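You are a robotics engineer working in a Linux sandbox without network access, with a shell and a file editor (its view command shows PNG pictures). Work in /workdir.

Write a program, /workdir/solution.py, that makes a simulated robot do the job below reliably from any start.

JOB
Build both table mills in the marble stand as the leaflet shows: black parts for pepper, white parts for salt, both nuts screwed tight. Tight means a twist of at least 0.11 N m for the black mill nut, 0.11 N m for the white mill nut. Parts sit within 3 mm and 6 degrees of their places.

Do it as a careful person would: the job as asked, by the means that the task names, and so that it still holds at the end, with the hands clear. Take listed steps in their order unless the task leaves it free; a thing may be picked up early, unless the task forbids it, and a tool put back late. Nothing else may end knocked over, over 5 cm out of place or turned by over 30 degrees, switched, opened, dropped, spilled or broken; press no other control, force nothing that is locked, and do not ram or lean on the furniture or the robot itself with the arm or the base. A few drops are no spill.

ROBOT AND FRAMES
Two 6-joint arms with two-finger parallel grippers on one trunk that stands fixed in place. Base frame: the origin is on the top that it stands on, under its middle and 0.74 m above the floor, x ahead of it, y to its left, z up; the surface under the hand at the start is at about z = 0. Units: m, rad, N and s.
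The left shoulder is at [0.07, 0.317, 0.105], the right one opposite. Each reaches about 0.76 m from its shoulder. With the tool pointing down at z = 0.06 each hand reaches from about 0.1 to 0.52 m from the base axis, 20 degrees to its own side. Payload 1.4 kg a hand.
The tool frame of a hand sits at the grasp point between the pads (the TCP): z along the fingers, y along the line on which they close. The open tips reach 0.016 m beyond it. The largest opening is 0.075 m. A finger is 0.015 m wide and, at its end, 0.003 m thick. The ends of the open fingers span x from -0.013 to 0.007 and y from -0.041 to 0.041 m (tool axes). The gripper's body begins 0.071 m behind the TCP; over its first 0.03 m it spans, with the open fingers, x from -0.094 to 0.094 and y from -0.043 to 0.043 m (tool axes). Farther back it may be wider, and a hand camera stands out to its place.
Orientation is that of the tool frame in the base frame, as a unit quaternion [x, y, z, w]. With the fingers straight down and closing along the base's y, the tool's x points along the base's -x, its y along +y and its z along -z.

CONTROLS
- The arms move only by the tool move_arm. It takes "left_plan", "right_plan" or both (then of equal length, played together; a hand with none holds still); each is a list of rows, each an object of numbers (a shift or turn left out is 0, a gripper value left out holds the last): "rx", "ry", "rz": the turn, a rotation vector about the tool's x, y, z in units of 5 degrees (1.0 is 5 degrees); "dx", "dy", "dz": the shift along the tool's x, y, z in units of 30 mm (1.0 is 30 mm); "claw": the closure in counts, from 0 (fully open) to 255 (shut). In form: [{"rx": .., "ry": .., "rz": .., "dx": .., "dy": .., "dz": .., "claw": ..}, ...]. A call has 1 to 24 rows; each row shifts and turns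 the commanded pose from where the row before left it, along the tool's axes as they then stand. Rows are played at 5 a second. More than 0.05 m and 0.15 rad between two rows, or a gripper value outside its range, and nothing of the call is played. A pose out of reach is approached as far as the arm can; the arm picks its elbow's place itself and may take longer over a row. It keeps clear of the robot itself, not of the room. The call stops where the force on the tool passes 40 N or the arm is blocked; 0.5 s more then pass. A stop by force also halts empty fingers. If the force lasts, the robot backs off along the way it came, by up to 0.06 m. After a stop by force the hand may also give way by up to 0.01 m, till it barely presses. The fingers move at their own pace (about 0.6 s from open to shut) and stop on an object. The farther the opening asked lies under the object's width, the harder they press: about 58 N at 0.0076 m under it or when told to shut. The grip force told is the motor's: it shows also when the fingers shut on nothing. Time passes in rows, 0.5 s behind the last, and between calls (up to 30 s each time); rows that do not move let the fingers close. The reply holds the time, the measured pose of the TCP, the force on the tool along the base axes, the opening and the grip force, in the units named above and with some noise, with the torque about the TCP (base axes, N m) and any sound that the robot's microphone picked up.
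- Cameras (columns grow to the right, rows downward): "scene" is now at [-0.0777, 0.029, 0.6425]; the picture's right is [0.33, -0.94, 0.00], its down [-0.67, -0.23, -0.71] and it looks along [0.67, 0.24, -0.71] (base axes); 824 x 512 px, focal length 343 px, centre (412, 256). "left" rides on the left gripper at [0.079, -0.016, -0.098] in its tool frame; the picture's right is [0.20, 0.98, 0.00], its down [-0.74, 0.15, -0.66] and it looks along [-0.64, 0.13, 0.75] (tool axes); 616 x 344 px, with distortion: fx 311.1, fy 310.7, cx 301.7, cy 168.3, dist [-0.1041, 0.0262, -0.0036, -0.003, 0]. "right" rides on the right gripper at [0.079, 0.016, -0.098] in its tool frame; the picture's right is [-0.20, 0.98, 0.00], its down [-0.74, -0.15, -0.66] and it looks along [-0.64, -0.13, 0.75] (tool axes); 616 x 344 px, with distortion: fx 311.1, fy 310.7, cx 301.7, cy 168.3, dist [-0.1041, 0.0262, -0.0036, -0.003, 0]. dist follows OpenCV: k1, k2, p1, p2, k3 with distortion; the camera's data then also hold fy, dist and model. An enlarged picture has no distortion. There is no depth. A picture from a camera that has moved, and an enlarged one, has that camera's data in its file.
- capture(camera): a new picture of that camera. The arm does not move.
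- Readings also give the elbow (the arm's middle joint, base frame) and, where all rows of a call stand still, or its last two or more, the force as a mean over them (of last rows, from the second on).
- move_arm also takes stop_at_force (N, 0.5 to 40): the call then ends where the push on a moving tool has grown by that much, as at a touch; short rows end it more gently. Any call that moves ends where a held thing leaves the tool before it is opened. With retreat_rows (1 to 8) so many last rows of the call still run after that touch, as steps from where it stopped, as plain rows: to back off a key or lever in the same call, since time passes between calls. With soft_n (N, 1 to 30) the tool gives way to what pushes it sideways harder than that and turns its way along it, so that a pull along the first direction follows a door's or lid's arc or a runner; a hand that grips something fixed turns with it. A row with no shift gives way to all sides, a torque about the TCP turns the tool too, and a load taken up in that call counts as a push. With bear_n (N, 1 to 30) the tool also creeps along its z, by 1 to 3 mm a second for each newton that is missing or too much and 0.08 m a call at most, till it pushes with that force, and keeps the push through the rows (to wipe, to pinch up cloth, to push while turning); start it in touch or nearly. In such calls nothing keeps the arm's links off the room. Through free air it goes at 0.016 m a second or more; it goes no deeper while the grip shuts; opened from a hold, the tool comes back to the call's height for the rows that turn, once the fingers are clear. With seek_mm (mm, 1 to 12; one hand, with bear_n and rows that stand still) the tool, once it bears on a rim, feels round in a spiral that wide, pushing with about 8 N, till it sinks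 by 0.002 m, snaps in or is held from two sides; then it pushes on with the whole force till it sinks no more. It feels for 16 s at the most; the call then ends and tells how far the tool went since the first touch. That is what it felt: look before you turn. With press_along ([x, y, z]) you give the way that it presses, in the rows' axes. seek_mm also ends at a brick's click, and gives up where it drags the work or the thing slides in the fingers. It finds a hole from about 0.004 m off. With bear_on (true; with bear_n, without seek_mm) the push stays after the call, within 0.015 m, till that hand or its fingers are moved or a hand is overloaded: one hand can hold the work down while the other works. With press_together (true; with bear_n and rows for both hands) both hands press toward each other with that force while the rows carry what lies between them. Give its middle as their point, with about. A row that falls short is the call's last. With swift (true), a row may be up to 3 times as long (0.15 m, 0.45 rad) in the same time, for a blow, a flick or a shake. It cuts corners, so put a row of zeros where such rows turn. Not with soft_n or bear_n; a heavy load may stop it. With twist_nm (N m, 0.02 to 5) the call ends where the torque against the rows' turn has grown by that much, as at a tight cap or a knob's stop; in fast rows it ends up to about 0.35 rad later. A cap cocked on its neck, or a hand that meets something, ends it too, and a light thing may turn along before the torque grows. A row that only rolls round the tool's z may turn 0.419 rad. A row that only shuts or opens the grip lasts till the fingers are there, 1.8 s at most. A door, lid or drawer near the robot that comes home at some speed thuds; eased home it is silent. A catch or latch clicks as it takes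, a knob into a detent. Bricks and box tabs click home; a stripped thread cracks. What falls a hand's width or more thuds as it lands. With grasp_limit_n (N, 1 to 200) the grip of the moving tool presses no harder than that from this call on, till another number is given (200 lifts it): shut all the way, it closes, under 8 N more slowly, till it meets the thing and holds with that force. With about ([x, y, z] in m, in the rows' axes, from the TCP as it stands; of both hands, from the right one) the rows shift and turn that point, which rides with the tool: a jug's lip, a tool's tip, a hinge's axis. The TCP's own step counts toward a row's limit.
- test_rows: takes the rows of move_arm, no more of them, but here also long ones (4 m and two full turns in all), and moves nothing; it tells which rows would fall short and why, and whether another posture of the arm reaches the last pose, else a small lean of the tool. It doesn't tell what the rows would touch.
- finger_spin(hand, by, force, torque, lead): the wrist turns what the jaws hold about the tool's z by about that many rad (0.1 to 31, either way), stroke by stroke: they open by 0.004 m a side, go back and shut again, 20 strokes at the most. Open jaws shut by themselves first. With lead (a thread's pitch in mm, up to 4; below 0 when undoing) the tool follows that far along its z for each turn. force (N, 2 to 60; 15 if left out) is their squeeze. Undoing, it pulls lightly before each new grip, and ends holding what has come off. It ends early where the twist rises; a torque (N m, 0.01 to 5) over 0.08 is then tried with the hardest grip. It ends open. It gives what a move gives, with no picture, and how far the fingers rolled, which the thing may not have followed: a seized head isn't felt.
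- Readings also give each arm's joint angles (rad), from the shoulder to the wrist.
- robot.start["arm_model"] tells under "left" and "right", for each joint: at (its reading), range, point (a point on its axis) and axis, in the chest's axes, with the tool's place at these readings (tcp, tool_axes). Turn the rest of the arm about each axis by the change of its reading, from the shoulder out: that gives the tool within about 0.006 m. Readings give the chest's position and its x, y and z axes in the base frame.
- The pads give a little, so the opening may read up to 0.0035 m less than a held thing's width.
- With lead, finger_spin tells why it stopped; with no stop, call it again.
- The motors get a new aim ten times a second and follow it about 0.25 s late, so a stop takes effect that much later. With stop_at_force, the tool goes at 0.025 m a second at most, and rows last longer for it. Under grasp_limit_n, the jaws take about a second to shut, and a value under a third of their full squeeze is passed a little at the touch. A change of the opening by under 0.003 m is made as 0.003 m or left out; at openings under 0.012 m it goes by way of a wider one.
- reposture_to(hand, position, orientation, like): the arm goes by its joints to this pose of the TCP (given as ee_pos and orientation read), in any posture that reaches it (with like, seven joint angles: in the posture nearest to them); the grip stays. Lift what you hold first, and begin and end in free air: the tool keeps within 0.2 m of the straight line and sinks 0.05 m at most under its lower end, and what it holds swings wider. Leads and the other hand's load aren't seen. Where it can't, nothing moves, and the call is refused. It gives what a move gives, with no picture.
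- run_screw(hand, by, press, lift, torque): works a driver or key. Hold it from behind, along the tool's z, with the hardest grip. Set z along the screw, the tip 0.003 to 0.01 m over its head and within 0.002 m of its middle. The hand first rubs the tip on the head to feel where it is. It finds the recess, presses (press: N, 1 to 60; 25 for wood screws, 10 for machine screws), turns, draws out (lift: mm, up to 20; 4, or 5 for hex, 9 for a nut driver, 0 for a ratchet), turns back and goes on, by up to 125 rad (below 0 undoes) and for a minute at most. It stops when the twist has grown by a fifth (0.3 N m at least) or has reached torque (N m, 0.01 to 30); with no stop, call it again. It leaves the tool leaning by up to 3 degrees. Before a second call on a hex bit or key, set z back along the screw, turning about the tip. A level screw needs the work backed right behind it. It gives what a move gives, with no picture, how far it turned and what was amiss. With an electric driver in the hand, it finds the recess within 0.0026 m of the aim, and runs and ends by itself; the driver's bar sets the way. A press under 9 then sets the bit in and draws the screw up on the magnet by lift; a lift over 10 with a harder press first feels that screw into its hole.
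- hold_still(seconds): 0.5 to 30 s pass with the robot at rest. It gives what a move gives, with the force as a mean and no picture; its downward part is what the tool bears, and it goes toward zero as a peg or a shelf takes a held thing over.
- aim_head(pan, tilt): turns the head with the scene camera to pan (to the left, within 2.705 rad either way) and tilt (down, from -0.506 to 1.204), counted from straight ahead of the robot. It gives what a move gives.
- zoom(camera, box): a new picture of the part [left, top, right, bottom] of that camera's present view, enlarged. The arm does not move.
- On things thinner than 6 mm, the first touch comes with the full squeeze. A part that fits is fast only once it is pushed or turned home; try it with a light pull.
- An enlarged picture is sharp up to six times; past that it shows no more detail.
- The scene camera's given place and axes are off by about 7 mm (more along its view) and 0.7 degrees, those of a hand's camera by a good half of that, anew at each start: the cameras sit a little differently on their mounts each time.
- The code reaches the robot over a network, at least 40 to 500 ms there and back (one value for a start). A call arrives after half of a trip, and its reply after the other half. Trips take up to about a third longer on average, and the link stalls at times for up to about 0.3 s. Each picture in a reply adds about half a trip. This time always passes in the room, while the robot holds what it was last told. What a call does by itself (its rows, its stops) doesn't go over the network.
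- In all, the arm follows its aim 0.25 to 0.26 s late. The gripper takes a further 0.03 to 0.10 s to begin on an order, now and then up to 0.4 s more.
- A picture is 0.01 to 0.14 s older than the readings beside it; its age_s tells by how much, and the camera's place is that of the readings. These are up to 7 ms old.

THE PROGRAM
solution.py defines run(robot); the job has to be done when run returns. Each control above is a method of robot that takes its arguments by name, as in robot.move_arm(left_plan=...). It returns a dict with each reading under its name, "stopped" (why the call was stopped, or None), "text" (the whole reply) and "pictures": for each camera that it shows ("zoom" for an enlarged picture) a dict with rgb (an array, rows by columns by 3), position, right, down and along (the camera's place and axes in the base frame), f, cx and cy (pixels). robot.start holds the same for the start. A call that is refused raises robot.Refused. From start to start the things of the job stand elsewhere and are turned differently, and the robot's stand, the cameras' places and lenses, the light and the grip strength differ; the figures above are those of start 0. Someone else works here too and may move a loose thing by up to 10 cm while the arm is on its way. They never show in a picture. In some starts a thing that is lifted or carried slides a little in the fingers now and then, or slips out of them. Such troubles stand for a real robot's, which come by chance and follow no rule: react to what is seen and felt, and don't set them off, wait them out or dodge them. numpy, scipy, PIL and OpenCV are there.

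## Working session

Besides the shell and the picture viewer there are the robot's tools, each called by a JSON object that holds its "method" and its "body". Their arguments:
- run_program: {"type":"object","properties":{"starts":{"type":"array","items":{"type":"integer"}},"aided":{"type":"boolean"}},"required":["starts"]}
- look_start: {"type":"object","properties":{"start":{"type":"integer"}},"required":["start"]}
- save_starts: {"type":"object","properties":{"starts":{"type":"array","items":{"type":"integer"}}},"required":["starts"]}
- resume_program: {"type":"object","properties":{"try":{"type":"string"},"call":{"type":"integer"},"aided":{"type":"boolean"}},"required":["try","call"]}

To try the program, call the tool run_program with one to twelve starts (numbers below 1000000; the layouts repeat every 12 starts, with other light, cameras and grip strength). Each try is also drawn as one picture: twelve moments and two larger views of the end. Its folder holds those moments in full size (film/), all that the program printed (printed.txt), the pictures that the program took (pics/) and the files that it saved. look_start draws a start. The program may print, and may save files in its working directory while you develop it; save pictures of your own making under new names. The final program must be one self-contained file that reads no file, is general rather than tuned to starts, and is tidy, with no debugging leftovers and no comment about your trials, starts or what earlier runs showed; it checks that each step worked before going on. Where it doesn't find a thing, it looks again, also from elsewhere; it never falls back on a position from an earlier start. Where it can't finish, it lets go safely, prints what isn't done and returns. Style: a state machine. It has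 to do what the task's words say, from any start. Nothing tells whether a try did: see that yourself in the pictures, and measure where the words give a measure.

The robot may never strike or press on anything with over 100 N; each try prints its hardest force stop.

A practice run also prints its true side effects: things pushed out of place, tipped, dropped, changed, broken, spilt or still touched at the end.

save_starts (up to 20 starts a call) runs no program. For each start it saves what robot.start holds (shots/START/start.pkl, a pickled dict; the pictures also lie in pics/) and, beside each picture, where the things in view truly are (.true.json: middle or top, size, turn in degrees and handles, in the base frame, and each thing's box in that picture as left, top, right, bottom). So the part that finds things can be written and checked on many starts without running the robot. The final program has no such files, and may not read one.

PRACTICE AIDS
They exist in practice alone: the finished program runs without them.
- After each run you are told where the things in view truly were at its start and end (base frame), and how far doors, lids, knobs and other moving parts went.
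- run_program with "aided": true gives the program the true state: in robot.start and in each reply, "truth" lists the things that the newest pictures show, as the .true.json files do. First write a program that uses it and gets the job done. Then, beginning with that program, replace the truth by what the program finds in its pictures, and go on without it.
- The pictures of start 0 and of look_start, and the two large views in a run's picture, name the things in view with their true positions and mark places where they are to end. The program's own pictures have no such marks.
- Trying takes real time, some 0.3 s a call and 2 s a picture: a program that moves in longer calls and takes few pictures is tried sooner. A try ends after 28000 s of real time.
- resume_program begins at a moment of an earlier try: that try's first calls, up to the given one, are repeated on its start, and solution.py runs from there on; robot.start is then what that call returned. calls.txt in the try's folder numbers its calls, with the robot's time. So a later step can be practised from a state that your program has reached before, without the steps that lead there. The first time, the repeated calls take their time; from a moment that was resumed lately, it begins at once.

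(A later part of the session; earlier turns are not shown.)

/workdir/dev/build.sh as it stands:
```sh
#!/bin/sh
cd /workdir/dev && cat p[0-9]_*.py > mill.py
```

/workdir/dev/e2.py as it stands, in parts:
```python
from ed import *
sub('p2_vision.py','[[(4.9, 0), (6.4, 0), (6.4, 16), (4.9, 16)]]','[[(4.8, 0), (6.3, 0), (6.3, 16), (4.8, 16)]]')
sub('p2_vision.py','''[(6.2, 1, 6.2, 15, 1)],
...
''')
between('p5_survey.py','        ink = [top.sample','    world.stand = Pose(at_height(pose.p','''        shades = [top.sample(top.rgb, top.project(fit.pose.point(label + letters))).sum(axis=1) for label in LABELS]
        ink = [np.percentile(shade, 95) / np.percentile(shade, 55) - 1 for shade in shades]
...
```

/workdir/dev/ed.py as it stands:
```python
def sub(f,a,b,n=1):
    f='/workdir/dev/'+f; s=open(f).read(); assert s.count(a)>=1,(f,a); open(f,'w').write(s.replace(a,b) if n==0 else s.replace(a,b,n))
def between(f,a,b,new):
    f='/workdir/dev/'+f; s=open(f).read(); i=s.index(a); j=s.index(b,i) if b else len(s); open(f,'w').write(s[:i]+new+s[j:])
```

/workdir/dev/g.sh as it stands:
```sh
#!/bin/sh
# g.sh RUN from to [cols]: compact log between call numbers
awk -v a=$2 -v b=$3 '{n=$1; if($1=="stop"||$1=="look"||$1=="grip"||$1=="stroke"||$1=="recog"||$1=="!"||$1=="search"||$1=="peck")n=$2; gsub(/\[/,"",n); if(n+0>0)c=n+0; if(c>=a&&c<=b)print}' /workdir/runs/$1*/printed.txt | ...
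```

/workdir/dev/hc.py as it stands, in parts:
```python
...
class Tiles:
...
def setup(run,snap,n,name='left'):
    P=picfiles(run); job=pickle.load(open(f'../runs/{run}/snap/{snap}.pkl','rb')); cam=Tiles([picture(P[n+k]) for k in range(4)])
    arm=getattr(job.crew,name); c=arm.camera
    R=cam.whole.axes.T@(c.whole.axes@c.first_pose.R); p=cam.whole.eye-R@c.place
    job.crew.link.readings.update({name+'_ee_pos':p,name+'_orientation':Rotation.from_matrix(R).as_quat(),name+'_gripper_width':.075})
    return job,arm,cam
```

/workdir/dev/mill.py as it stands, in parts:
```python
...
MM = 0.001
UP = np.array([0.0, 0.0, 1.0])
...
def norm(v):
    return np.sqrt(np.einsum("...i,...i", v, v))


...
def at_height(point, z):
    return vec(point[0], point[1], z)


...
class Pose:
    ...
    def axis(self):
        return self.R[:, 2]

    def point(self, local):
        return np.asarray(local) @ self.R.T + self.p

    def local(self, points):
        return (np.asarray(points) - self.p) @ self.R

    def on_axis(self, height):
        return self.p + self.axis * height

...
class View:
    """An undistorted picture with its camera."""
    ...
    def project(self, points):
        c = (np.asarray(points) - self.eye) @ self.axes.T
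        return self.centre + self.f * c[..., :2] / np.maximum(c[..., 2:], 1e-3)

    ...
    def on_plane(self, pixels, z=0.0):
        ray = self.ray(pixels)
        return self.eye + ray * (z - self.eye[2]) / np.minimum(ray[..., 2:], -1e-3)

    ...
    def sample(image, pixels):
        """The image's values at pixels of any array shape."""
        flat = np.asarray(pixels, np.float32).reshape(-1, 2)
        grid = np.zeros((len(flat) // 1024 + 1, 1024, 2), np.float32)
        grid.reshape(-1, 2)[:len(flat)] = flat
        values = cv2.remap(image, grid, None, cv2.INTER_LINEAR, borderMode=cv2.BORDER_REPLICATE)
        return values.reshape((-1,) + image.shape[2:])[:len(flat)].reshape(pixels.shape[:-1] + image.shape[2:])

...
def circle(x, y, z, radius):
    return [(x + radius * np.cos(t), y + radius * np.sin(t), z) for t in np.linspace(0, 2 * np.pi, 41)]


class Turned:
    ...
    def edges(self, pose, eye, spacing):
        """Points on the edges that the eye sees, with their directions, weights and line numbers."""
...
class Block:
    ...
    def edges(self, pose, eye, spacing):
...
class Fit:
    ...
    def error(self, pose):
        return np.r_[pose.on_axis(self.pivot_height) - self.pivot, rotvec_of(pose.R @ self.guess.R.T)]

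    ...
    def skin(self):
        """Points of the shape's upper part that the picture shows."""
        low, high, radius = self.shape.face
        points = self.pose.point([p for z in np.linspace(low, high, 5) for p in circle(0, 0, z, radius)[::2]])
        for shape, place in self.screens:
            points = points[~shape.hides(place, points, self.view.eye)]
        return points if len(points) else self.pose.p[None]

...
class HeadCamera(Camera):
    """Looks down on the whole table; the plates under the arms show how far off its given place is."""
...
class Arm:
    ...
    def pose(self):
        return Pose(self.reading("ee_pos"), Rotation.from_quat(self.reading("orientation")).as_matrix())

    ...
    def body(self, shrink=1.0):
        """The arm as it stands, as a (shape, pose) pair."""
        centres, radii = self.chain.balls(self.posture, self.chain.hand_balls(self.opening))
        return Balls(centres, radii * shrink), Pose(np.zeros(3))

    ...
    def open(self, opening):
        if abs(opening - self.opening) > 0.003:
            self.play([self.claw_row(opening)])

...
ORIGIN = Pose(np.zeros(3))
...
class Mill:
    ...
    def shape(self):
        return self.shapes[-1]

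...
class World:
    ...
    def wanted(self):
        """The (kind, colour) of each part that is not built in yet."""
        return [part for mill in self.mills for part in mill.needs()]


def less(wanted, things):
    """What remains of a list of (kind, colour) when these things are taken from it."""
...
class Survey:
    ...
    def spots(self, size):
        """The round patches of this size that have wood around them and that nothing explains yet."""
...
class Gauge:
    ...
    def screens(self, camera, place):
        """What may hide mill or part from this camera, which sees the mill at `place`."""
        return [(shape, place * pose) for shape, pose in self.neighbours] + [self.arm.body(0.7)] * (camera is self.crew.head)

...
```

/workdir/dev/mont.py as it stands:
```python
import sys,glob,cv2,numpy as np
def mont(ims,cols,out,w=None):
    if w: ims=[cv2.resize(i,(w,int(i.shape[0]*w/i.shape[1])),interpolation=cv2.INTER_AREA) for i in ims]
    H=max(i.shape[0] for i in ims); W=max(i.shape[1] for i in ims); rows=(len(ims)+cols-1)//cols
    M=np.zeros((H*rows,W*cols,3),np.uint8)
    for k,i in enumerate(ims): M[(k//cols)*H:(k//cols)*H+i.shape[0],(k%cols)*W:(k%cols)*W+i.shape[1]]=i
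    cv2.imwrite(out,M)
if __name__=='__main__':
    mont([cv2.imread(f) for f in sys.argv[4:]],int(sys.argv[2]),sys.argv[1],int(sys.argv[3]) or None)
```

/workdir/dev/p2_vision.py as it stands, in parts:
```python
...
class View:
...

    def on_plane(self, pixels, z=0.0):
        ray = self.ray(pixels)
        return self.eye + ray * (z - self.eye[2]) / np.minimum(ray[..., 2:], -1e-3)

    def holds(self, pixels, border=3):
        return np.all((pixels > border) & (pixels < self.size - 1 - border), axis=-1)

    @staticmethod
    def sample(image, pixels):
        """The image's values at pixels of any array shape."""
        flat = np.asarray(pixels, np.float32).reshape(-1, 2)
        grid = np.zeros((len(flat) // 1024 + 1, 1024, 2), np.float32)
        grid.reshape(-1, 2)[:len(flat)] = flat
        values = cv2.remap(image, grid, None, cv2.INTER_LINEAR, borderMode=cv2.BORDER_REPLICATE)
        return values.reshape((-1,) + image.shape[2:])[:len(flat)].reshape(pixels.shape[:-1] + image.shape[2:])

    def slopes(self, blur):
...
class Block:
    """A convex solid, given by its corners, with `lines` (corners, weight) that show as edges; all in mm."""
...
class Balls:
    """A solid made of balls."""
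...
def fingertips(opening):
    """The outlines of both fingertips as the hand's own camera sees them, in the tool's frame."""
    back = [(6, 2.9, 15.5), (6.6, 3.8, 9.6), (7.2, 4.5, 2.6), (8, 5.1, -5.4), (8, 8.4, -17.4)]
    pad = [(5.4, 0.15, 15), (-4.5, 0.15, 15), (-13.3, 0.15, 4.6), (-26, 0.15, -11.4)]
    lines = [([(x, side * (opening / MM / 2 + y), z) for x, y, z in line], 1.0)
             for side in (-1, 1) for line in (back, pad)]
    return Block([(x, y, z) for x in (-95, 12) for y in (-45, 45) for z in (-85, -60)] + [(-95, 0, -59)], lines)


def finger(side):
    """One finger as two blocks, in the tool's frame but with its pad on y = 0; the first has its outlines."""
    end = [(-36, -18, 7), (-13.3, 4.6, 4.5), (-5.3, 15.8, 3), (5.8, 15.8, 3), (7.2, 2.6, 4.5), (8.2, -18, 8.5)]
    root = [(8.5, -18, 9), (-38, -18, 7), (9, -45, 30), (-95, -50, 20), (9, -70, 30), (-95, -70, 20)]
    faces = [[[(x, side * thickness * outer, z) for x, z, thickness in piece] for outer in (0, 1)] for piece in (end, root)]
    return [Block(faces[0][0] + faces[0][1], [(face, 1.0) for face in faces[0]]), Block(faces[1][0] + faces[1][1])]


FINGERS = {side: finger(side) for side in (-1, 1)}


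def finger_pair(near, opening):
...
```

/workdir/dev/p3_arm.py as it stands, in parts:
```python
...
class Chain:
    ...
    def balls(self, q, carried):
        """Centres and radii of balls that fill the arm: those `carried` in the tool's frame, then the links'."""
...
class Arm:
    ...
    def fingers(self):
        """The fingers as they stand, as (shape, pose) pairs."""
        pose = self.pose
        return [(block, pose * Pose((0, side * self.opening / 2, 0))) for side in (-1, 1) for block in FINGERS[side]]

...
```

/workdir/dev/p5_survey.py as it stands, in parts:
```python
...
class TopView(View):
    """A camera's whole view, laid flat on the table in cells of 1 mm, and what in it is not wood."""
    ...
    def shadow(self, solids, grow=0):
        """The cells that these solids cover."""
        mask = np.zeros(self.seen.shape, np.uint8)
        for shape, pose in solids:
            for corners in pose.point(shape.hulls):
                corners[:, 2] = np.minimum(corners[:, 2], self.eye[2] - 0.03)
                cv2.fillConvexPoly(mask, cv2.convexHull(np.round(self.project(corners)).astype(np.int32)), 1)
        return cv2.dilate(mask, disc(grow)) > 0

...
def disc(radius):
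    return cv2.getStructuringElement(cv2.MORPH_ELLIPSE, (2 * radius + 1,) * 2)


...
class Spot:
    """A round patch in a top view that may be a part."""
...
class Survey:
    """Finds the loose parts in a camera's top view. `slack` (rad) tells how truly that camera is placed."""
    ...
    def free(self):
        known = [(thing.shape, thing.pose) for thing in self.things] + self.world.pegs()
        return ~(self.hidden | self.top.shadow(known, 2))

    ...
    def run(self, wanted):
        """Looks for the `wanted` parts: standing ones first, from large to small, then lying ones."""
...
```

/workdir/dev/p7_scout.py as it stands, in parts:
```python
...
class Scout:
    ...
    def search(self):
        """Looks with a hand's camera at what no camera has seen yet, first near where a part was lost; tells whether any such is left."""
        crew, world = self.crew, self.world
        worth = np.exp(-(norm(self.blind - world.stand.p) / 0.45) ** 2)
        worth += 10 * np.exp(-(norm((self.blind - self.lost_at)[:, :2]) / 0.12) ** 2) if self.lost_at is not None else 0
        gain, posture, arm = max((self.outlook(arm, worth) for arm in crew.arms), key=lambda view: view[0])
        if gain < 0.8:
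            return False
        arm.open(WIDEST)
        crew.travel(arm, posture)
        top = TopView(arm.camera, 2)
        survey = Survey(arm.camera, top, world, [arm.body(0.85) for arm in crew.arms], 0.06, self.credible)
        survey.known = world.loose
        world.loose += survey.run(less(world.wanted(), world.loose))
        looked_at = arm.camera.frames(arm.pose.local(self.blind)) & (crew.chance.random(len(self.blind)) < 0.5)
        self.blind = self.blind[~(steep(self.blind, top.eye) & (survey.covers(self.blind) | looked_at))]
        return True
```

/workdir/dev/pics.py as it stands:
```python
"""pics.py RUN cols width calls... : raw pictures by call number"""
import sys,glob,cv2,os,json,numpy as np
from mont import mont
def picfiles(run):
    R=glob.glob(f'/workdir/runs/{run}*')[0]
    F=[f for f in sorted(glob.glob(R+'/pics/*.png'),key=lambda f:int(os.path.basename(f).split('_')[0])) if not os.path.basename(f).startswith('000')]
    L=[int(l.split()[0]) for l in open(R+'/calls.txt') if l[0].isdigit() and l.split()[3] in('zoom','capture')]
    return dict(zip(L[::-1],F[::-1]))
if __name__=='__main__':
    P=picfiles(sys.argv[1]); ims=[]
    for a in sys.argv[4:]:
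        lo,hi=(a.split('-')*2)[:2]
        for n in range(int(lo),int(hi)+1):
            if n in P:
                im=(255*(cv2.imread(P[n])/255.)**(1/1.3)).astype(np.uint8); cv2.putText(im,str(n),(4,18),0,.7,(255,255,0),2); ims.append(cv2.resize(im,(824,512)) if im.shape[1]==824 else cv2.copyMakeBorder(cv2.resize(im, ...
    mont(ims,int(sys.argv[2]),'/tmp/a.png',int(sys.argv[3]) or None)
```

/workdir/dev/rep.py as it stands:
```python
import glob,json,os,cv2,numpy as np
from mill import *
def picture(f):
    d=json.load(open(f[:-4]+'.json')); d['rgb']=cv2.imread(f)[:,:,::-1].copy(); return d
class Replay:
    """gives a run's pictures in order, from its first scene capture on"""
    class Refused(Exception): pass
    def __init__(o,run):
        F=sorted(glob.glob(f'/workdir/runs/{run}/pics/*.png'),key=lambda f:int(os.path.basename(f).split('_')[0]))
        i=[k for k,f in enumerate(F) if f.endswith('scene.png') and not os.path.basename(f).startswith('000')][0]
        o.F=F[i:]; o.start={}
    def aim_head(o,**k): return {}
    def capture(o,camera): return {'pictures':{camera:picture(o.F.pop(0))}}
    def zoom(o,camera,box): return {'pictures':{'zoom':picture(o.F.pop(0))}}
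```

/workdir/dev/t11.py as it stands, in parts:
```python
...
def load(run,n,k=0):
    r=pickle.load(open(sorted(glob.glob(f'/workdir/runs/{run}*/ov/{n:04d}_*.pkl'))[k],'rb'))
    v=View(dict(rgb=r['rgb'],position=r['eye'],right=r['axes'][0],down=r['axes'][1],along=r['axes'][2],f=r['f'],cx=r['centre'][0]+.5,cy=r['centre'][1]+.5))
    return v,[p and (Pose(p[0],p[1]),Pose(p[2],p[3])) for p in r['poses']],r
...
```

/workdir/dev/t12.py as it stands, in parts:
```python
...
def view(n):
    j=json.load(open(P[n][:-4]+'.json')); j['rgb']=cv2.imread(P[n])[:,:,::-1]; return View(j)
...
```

View /tmp/a.png

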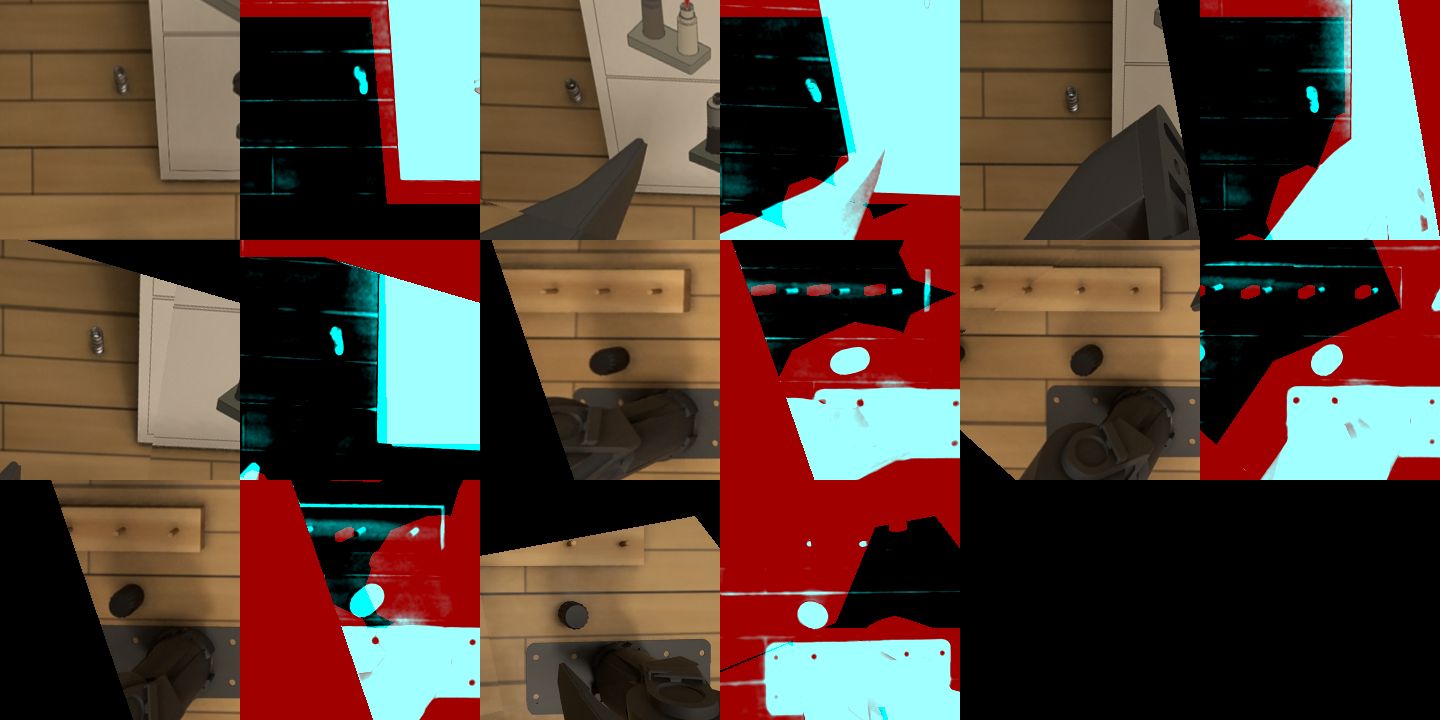

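```bash
cd /workdir/dev && python - <<'E'
from ed import *
sub('p5_survey.py','''            for corners in pose.point(shape.hulls):
                corners[:, 2] = np.minimum(corners[:, 2], self.eye[2] - 0.03)
''','''            hulls = pose.point(shape.hulls)
            for corners in hulls[hulls[..., 2].min(axis=1) < self.eye[2] - 0.05]:
                corners[:, 2] = np.minimum(corners[:, 2], self.eye[2] - 0.02)
''')
E
sh build.sh; cat > t19.py <<'E'
from hc import *
from mont import mont
ims=[]
oj=Spot.judge
def j(self,kind,fit):
    th=oj(self,kind,fit)
    if norm((th.middle-t)[:2])<.045: 
        LOG.append((th.score,f"{kind} {fit.score:.2f} sh{fit.share:.2f} fill{self.top.sample(self.top.foreign,self.top.project(fit.skin())).mean():.2f} ax{fit.pose.axis[2]:.1f}",fit))
    return th
Spot.judge=j
for n,t in((312,(.56,.514)),(334,(.56,.514)),(418,(.56,.514)),(469,(.56,.514)),(272,(.124,.354)),(368,(.124,.354)),(402,(.124,.354)),(508,(.124,.354))):
    job,arm,cam=setup('020_start2',191,n); w=job.world; top=TopView(cam,2); t=at_height(t,0); LOG=[]
    s=Survey(cam,top,w,[a.body(.85) for a in job.crew.arms],.06,lambda t:True); s.known=w.loose
    u=top.project(t); F=s.free()
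    im2=np.dstack([top.foreign*255,top.foreign*255,~F*160]).astype(np.uint8)
    ims+= [cv2.getRectSubPix(im2,(240,240),tuple(map(float,u)))]
    r=s.run(less(w.wanted(),w.loose)); LOG.sort(key=lambda e:-e[0])
    print(n,[(str(x),round(x.score,2),x.middle*1000) for x in r],cam.n,[(round(a,2),b) for a,b,_ in LOG[:2]])
    if LOG:
        f=LOG[0][2]; im=f.view.rgb[...,::-1].astype(np.uint8).copy()
        for p in f.view.project(f.edges(f.pose)[0]): cv2.circle(im,tuple(int(round(v)) for v in p),0,(0,255,0))
        ims.append(cv2.getRectSubPix(im,(240,240),tuple(map(float,f.view.project(f.pose.on_axis(.008))))))
mont(ims,6,'/tmp/a.png',None)
E
python t19.py
```

```text
312 [] 27 [(0.0, 'spring 0.00 sh0.00 fill0.65 ax1.0'), (np.float32(0.0), 'spring 0.00 sh0.00 fill0.00 ax1.0')]
334 [] 36 [(np.float32(0.0), 'spring 0.00 sh0.00 fill0.00 ax1.0'), (0.0, 'spring 0.00 sh0.00 fill1.00 ax1.0')]
418 [] 22 [(0.0, 'spring 0.00 sh0.00 fill1.00 ax1.0'), (np.float32(0.0), 'spring 0.00 sh0.00 fill0.00 ax1.0')]
469 [] 30 [(0.0, 'nut 0.00 sh0.00 fill1.00 ax1.0'), (0.0, 'cone 0.00 sh0.00 fill1.00 ax1.0')]
272 [('black nut', np.float64(0.59), array([ 287.2, -125.8,   13. ]))] 24 []
368 [] 20 []
402 [('steel spring', np.float64(0.71), array([610. ,  56.5,   6.3]))] 20 [(np.float64(0.48), 'nut 0.65 sh0.44 fill0.96 ax1.0'), (np.float64(0.41), 'nut 0.56 sh0.49 fill1.00 ax-1.0')]
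508 [] 11 [(0.0, 'nut 0.00 sh0.00 fill1.00 ax1.0'), (0.0, 'cone 0.00 sh0.00 fill1.00 ax1.0')]
```

View /tmp/a.png

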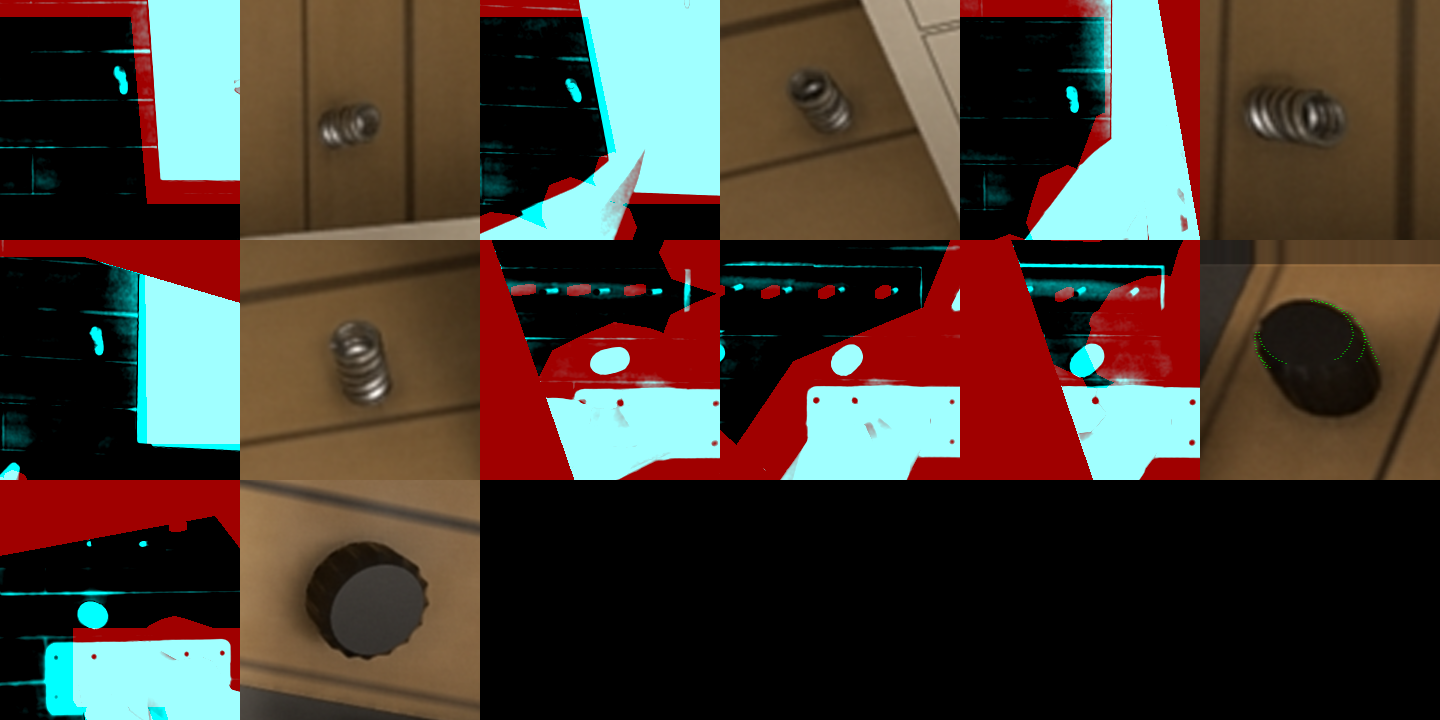

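```bash
cd /workdir/dev && python - <<'E'
from ed import *
between('p5_survey.py','            hulls = pose.point(shape.hulls)','        return cv2.dilate(mask, disc(grow))','''            for corners in pose.point(shape.hulls) - self.eye + 0.005 * UP:
                low, high = corners[corners[:, 2] < 0][:, None], corners[corners[:, 2] >= 0]
                cut = low + (high - low) * low[..., 2:] / (low[..., 2:] - high[:, 2:])
                outline = self.project(np.vstack([low[:, 0], cut.reshape(-1, 3)]) + self.eye - 0.005 * UP)
                if len(outline):
                    cv2.fillConvexPoly(mask, cv2.convexHull(np.round(outline).astype(np.int32)), 1)
''')
sub('p3_arm.py','''    @staticmethod
    def rows(poses):''','''    def screens(self, camera):
        """The arm as far as it may hide things from this camera."""
        if camera is not self.camera:
            return [self.body(0.85)]
        centres, radii = self.chain.balls(self.posture, np.zeros((0, 4)))
        return self.fingers() + [(PALM, self.pose), (Balls(centres, 0.85 * radii), ORIGIN)]

    @staticmethod
    def rows(poses):''')
sub('p2_vision.py','''FINGERS = {side: finger(side) for side in (-1, 1)}
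''','''FINGERS = {side: finger(side) for side in (-1, 1)}
PALM = Block(list(itertools.product((-95, 12), (-45, 45), (-85, -60))))
''')
sub('p2_vision.py','''Block([(x, y, z) for x in (-95, 12) for y in (-45, 45) for z in (-85, -60)] + [(-95, 0, -59)], lines)''','Block(PALM.corners / MM, lines)')
sub('p7_scout.py','[arm.body(0.85) for arm in crew.arms], 0.06','crew.left.screens(arm.camera) + crew.right.screens(arm.camera), 0.06')
sub('t19.py','[a.body(.85) for a in job.crew.arms]','arm.screens(arm.camera)+job.crew.right.screens(None)')
E
sh build.sh;python t19.py
```

```text
312 [('steel spring', np.float64(0.67), array([591.1, 511.8,   8. ]))] 21 [(np.float64(0.69), 'spring 0.69 sh1.00 fill0.64 ax1.0'), (np.float64(0.67), 'spring 0.67 sh1.00 fill0.65 ax1.0')]
334 [('steel spring', np.float64(0.75), array([584.4, 538.7,   8. ]))] 29 [(np.float64(0.75), 'spring 0.75 sh1.00 fill0.63 ax1.0'), (np.float64(0.69), 'spring 0.69 sh1.00 fill0.60 ax1.0')]
418 [('steel spring', np.float64(0.82), array([572.2, 520.8,   8. ]))] 8 [(np.float64(0.82), 'spring 0.82 sh0.63 fill0.67 ax1.0')]
469 [('steel spring', np.float64(0.69), array([570.9, 535.6,   8. ]))] 23 [(np.float64(0.7), 'spring 0.70 sh1.00 fill0.68 ax1.0'), (np.float64(0.69), 'spring 0.69 sh1.00 fill0.69 ax1.0')]
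272 [('black nut', np.float64(0.76), array([125.5, 335.1,   8.5]))] 11 [(np.float64(0.76), 'nut 0.76 sh1.00 fill0.92 ax1.0'), (np.float64(0.62), 'nut 0.67 sh1.00 fill0.96 ax-1.0')]
368 [] 20 []
402 [('black nut', np.float64(0.74), array([128.5, 341.3,   8.5]))] 14 [(np.float64(0.74), 'nut 0.74 sh1.00 fill0.94 ax1.0'), (np.float64(0.59), 'nut 0.64 sh1.00 fill0.98 ax-1.0')]
508 [('black nut', np.float64(0.85), array([110.8, 383.5,   8.5]))] 7 [(np.float64(0.85), 'nut 0.85 sh1.00 fill0.98 ax1.0'), (np.float64(0.64), 'cone 0.64 sh1.00 fill1.00 ax1.0')]
```

View /tmp/a.png

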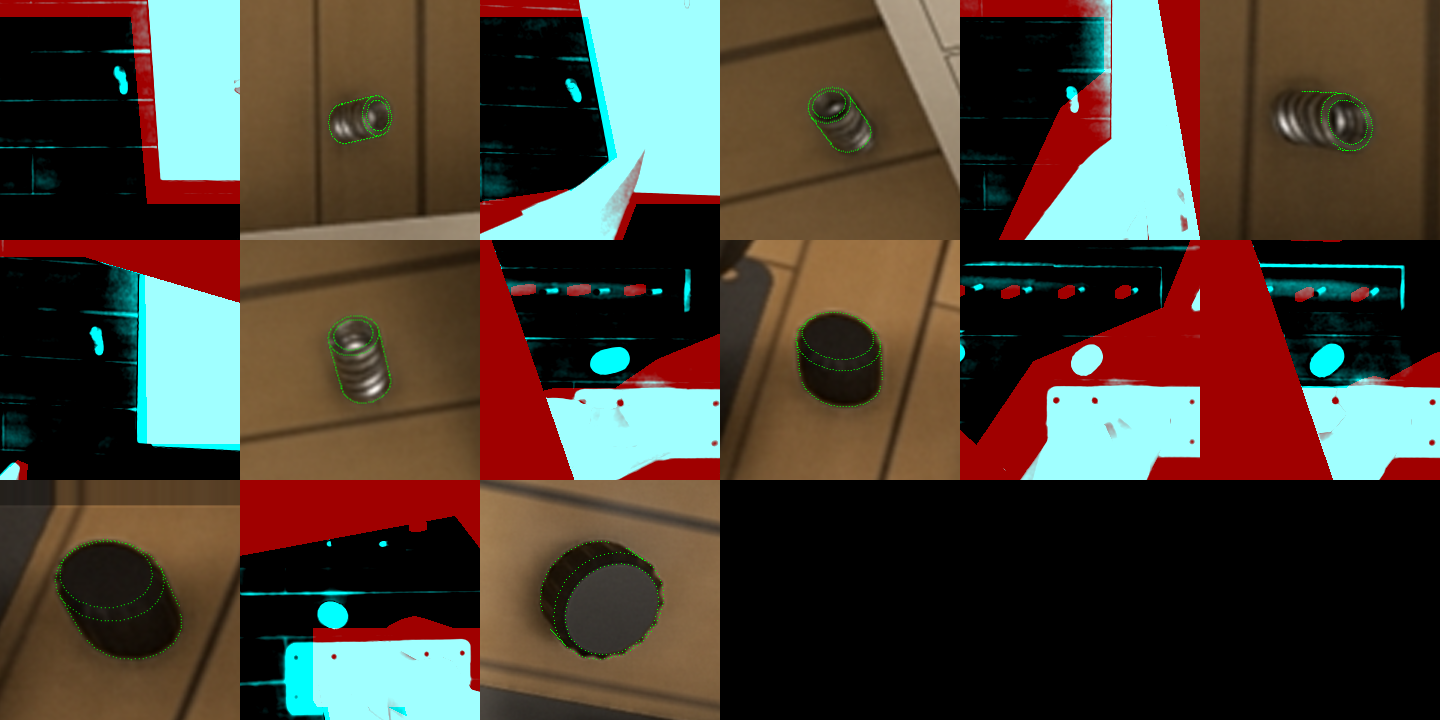

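```bash
cd /workdir/dev && sh g.sh 020_start6 596 640 170; sh g.sh 020_start6 196 216 170 | grep -v G; grep -h -o 'off \[.*' ../runs/020*/printed.txt | tr -d '[]' | awk '{print int(sqrt($2*$2+$3*$3+$4*$4))}' | sort -n | tr '\n' ' '; ls ../runs/020_start6/snap | tr '\n' ' '; python pics.py 020_start6 3 560 624-638
```

```text
 596 G [-0.4 -0.6 91.9] 0.9 true [0. 0. 91. 0. 0.] l[-1.8 -0.9 93.]0.79/0.81 r[-0.9 -1.4 91.4]0.65/0.57 h0.67[-1.6 -0.7 91.] e[-0.7 -0.3 90.8]
 peck 596 ok [-0.1 -0.7] play 0.7 next [0. -0.5]
 601 G [-0.5 -0.4 91.] 0.4 true [0. -1. 90. 0. 0.] l[0.1 -0.3 90.]0.63/0.80 r[-0.7 -1.3 91.5]0.83/0.61
the crown of the salt mill is in place
[604 t610 cpu88] PICK right steel crown [497.6 -296.3 25.] lean 0.3
 recog 607 crown+1.0:0.84/0.92 crown+1.0:0.84/0.92 crown-1.0:0.54/0.56 pale 1.0 off [2.9 3.8 4.2]
 look 609 0.86 [6.9 1.1 75.]
 look 611 0.90 [6.5 -0.8 49.6]
 look 613 0.89 [6.4 -0.4 40.3]
 grip 616 [6.4 0. 40.3] -> [6.4 0. 40.3] [-0.3 -0. -1.] w 0.0515 None
[616 t623 cpu89] DELIVER
 stop 617 row 10 (right hand): the held thin [1. 0.8 0.8]
deliver: the right arm stopped in row 10 (right hand): the held thing left the tool
[617 t626 cpu89] RECOVER
[619 t629 cpu89] SURVEY
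 stand [397.3 282.2] 92.0 lack [('crown', 'steel')] clutter 10 nuw0.86 nub0.85
[639 t633 cpu100] SEARCH
the spring of the salt mill is in place
[201 t186 cpu29] PICK left steel spring [239.6 95.3 17.] lean 0.35
 recog 204 spring+1.0:0.79/0.78 spring+1.0:0.78/0.77 spring+0.0:0.66/0.63 spring-0.0:0.49/0.45 pale 1.06 off [-2.1 -4.1 -4.]
 look 206 0.74 [-0.6 -1.4 59.2]
 look 208 0.75 [1.6 -0.1 38.6]
 look 210 0.78 [1.4 0.6 25.9]
 grip 213 [1.4 0. 25.9] -> [1.9 0.6 24.2] [-0.3 -0. -0.9] w 0.0113 0.71
[213 t201 cpu30] DELIVER
 stop 214 row 6 : the held thing left the to [-0.9 0.9 -1.1]
deliver: the left arm stopped in row 6 (left hand): the held thing left the tool
[214 t203 cpu30] RECOVER
[215 t204 cpu30] SURVEY
 stand [397.2 282.2] 92.0 lack [] clutter 9 crs0.86 crs0.87 nuw0.86 nub0.85 cow0.87 cob0.87 rib0.93 riw0.89 sps0.73L
1 1 2 2 3 4 4 4 4 4 5 5 5 5 6 6 6 6 6 6 7 7 7 8 8 8 8 9 9 9 9 9 10 10 10 10 10 10 10 11 11 12 12 12 14 23 24 1151.pkl 125.pkl 199.pkl 242.pkl 288.pkl 328.pkl 371.pkl 40.pkl 416.pkl 458.pkl 507.pkl 552.pkl 602.pkl 638.pkl 790.pkl 80.pkl 975.pkl 
```

View /tmp/a.png

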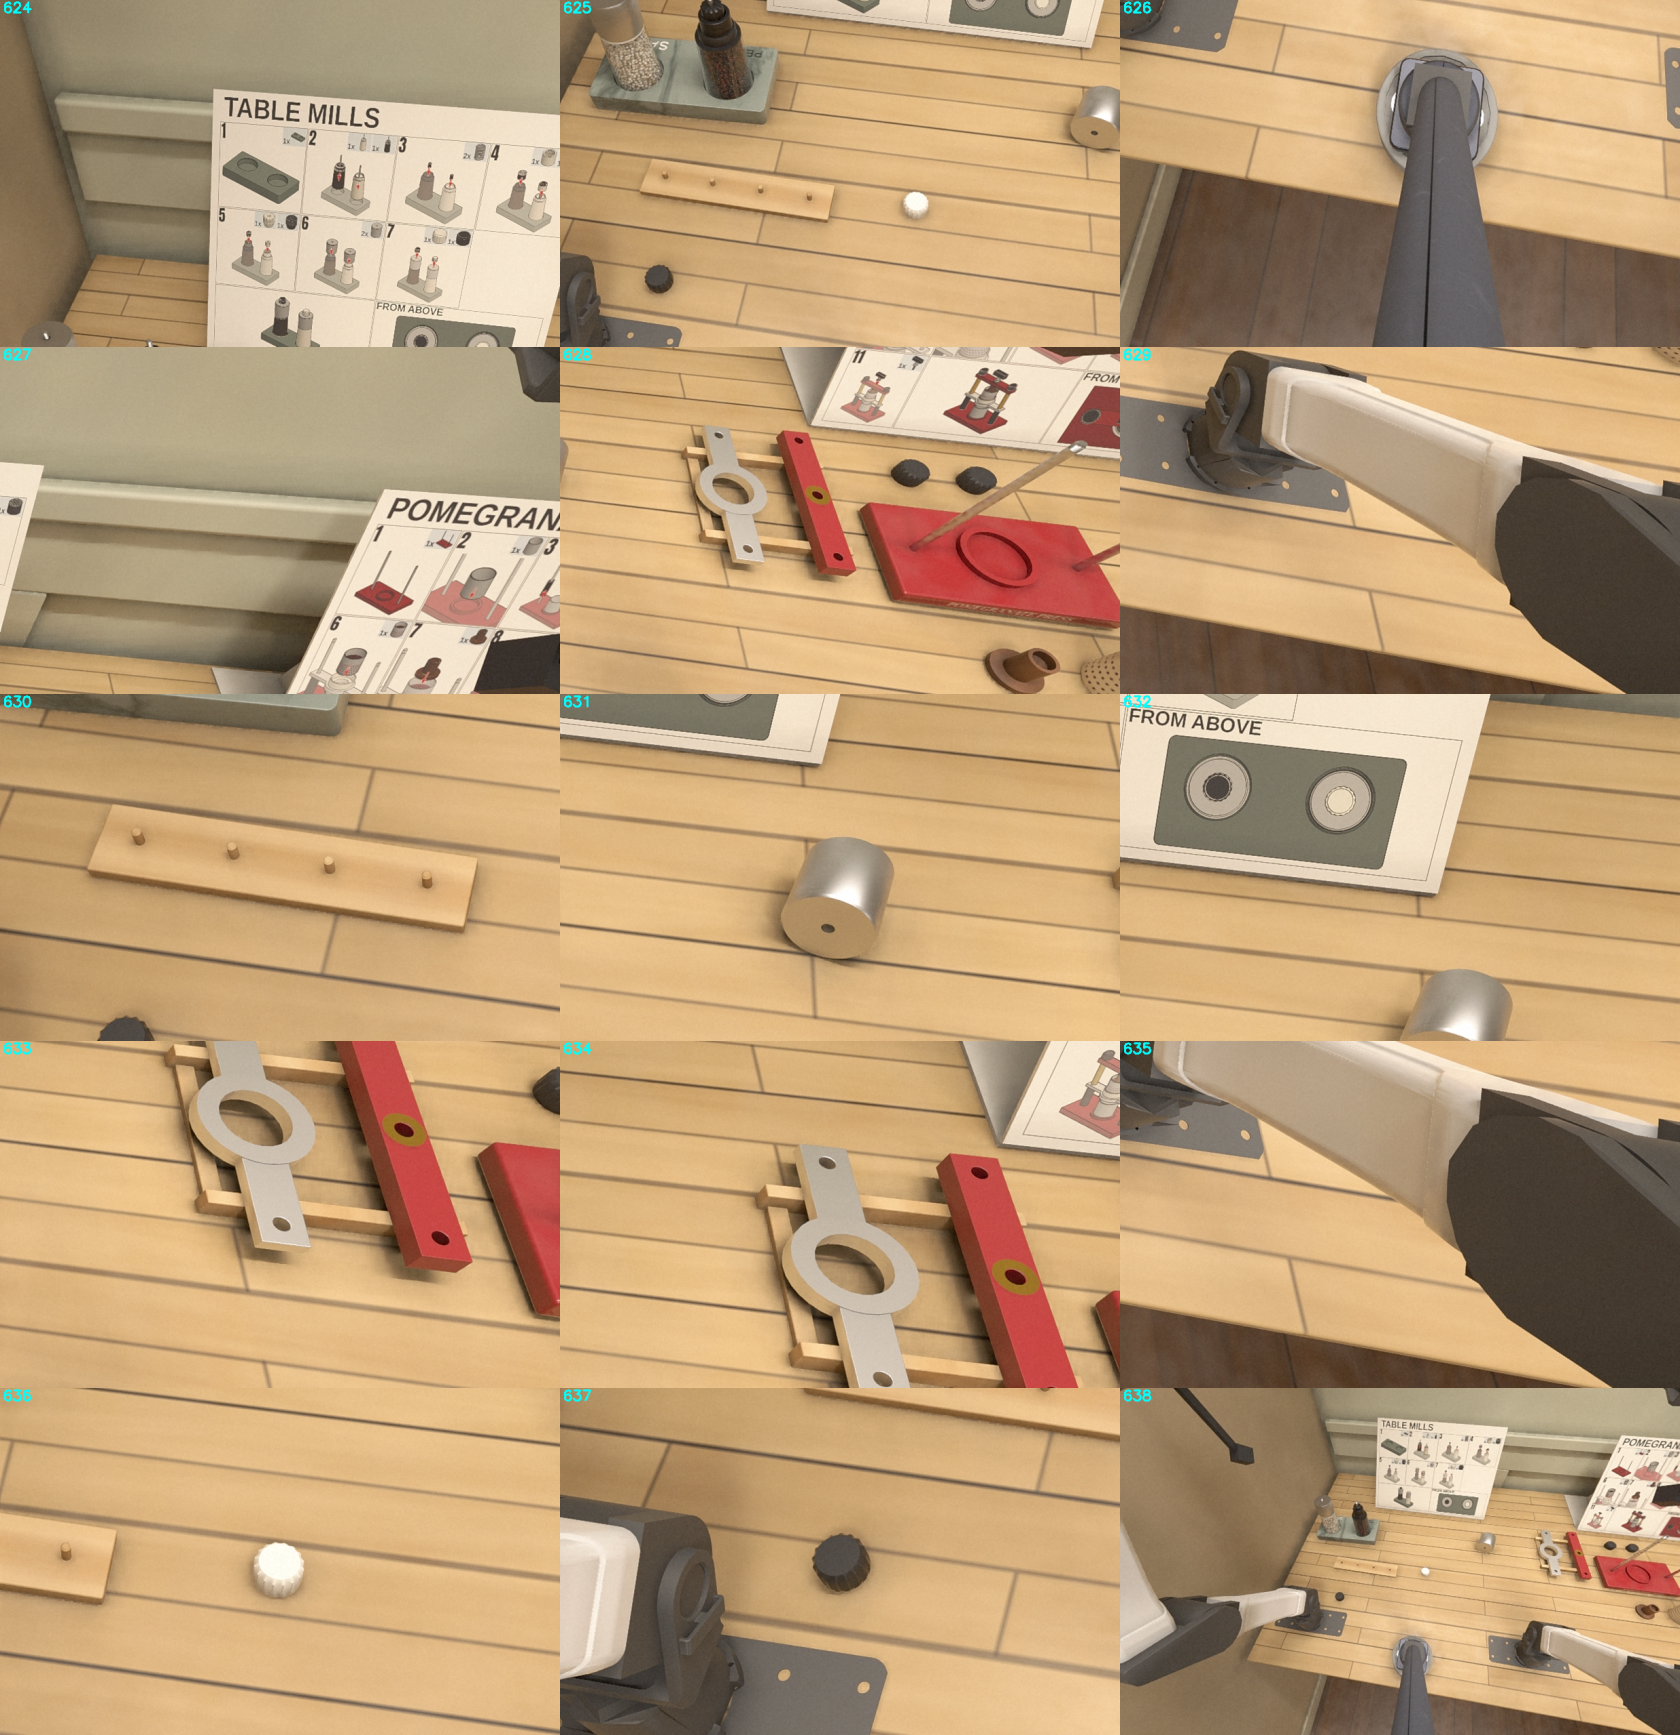

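```bash
cd /workdir/dev && cat >> hc.py <<'E'
class Head(Tiles):
    """recorded head survey: 9 tiles from call n on, then that survey's zooms where they match"""
    def __init__(o,run,n,error):
        P=picfiles(run); Tiles.__init__(o,[picture(P[n+k]) for k in range(9)]); o.error=error; o.Z=[]; k=n+9
        while k in P: o.Z.append(picture(P[k])); k+=1
    nominal=HeadCamera.nominal
    def enlarge(o,pixel,times):
        v=Tiles.enlarge(o,pixel,times)
        for z in o.Z:
            if abs(z['f']/v.f-1)<.1 and norm((View(z).centre-(v.size-1)/2)/z['f']-(v.centre-(v.size-1)/2)/v.f)*v.f<25: v=View(z)
        v.eye,v.axes=o.error.local(v.eye),v.axes@o.error.R; return v
E
cat > t20.py <<'E'
from hc import *
from mont import mont
import time
run,snap,n,t=sys.argv[1],int(sys.argv[2]),int(sys.argv[3]),at_height(eval(sys.argv[4]),0)
job=pickle.load(open(f'../runs/{run}/snap/{snap}.pkl','rb')); w=job.world; cam=Head(run,n,job.crew.head.error)
oj=Spot.judge; LOG=[]
def j(self,kind,fit):
    th=oj(self,kind,fit)
    if norm((th.middle-t)[:2])<.06: LOG.append((th.score,f"{kind} {fit.score:.2f} sh{fit.share:.2f} ax{fit.pose.axis} {th.middle*1000}",fit))
    return th
Spot.judge=j; t0=time.time()
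top=TopView(cam,3); s=Survey(cam,top,w,[a.body(.85) for a in job.crew.arms],.01,lambda t:True)
print([(z,round(float(sp.promise),2),(top.on_plane(sp.cell)-t)[:2]*1000) for z in(19,9,4) for sp in s.spots(z) if norm(top.on_plane(sp.cell)-t)<.08])
r=s.run(w.wanted()); LOG.sort(key=lambda e:-e[0]); print([(str(x),round(float(x.score),2),x.middle*1000) for x in r],time.time()-t0)
for a,b,_ in LOG[:4]: print(round(float(a),2),b)
im2=np.dstack([top.foreign*255,top.foreign*255,~s.free()*160]).astype(np.uint8); ims=[cv2.getRectSubPix(im2,(300,300),tuple(map(float,top.project(t))))]
for _,_,f in LOG[:2]:
    im=f.view.rgb[...,::-1].astype(np.uint8).copy()
    for p in f.view.project(f.edges(f.pose)[0]): cv2.circle(im,tuple(int(round(v)) for v in p),1,(0,255,0))
    ims.append(cv2.getRectSubPix(im,(300,300),tuple(map(float,f.view.project(f.pose.on_axis(f.shape.height/2))))))
mont(ims,3,'/tmp/a.png',None)
E
python t20.py 020_start6 638 621 "(.399,-.204)"
```

```text
[(19, 1.92, array([ 48.5, -14.5])), (9, 1.58, array([ 30.5, -23.5])), (9, 1.57, array([36.5, -2.5])), (9, 1.54, array([ 63.5, -32.5])), (9, 1.47, array([ 66.5, -11.5]))]
[('white nut', 0.86, array([264.6,  -9.6,   8.5])), ('black nut', 0.85, array([138.9, 237.9,   8.5]))] 6.549465894699097
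0.52 crown 0.52 sh1.00 ax[0. 0. 1.] [ 403.4 -205.8   25. ]
0.48 crown 0.48 sh1.00 ax[-0.  0.  1.] [ 404.6 -205.6   25. ]
0.4 crown 0.45 sh1.00 ax[ 0.9 -0.4  0. ] [ 401.8 -203.6   27. ]
0.39 crown 0.44 sh1.00 ax[ 1.  -0.1 -0.1] [ 400.5 -194.5   27. ]
```

```bash
cd /workdir/dev && sed -i 's/for a,b,_ in LOG\[:4\]/LOG.sort(key=lambda e:-e[2].score)\nfor a,b,_ in LOG[:5]/' t20.py && python t20.py 020_start6 638 621 "(.399,-.204)" | tail -5
```

```text
-0.05 crown 0.80 sh1.00 ax[-1.   0.3  0. ] [ 401.2 -205.3   27. ]
-0.05 crown 0.65 sh1.00 ax[-0.9  0.3  0.1] [ 399.6 -205.5   27. ]
0.52 crown 0.52 sh1.00 ax[0. 0. 1.] [ 403.4 -205.8   25. ]
-0.04 crown 0.50 sh1.00 ax[-0. -0. -1.] [ 401.3 -204.4   25. ]
0.48 crown 0.48 sh1.00 ax[-0.  0.  1.] [ 404.6 -205.6   25. ]
```

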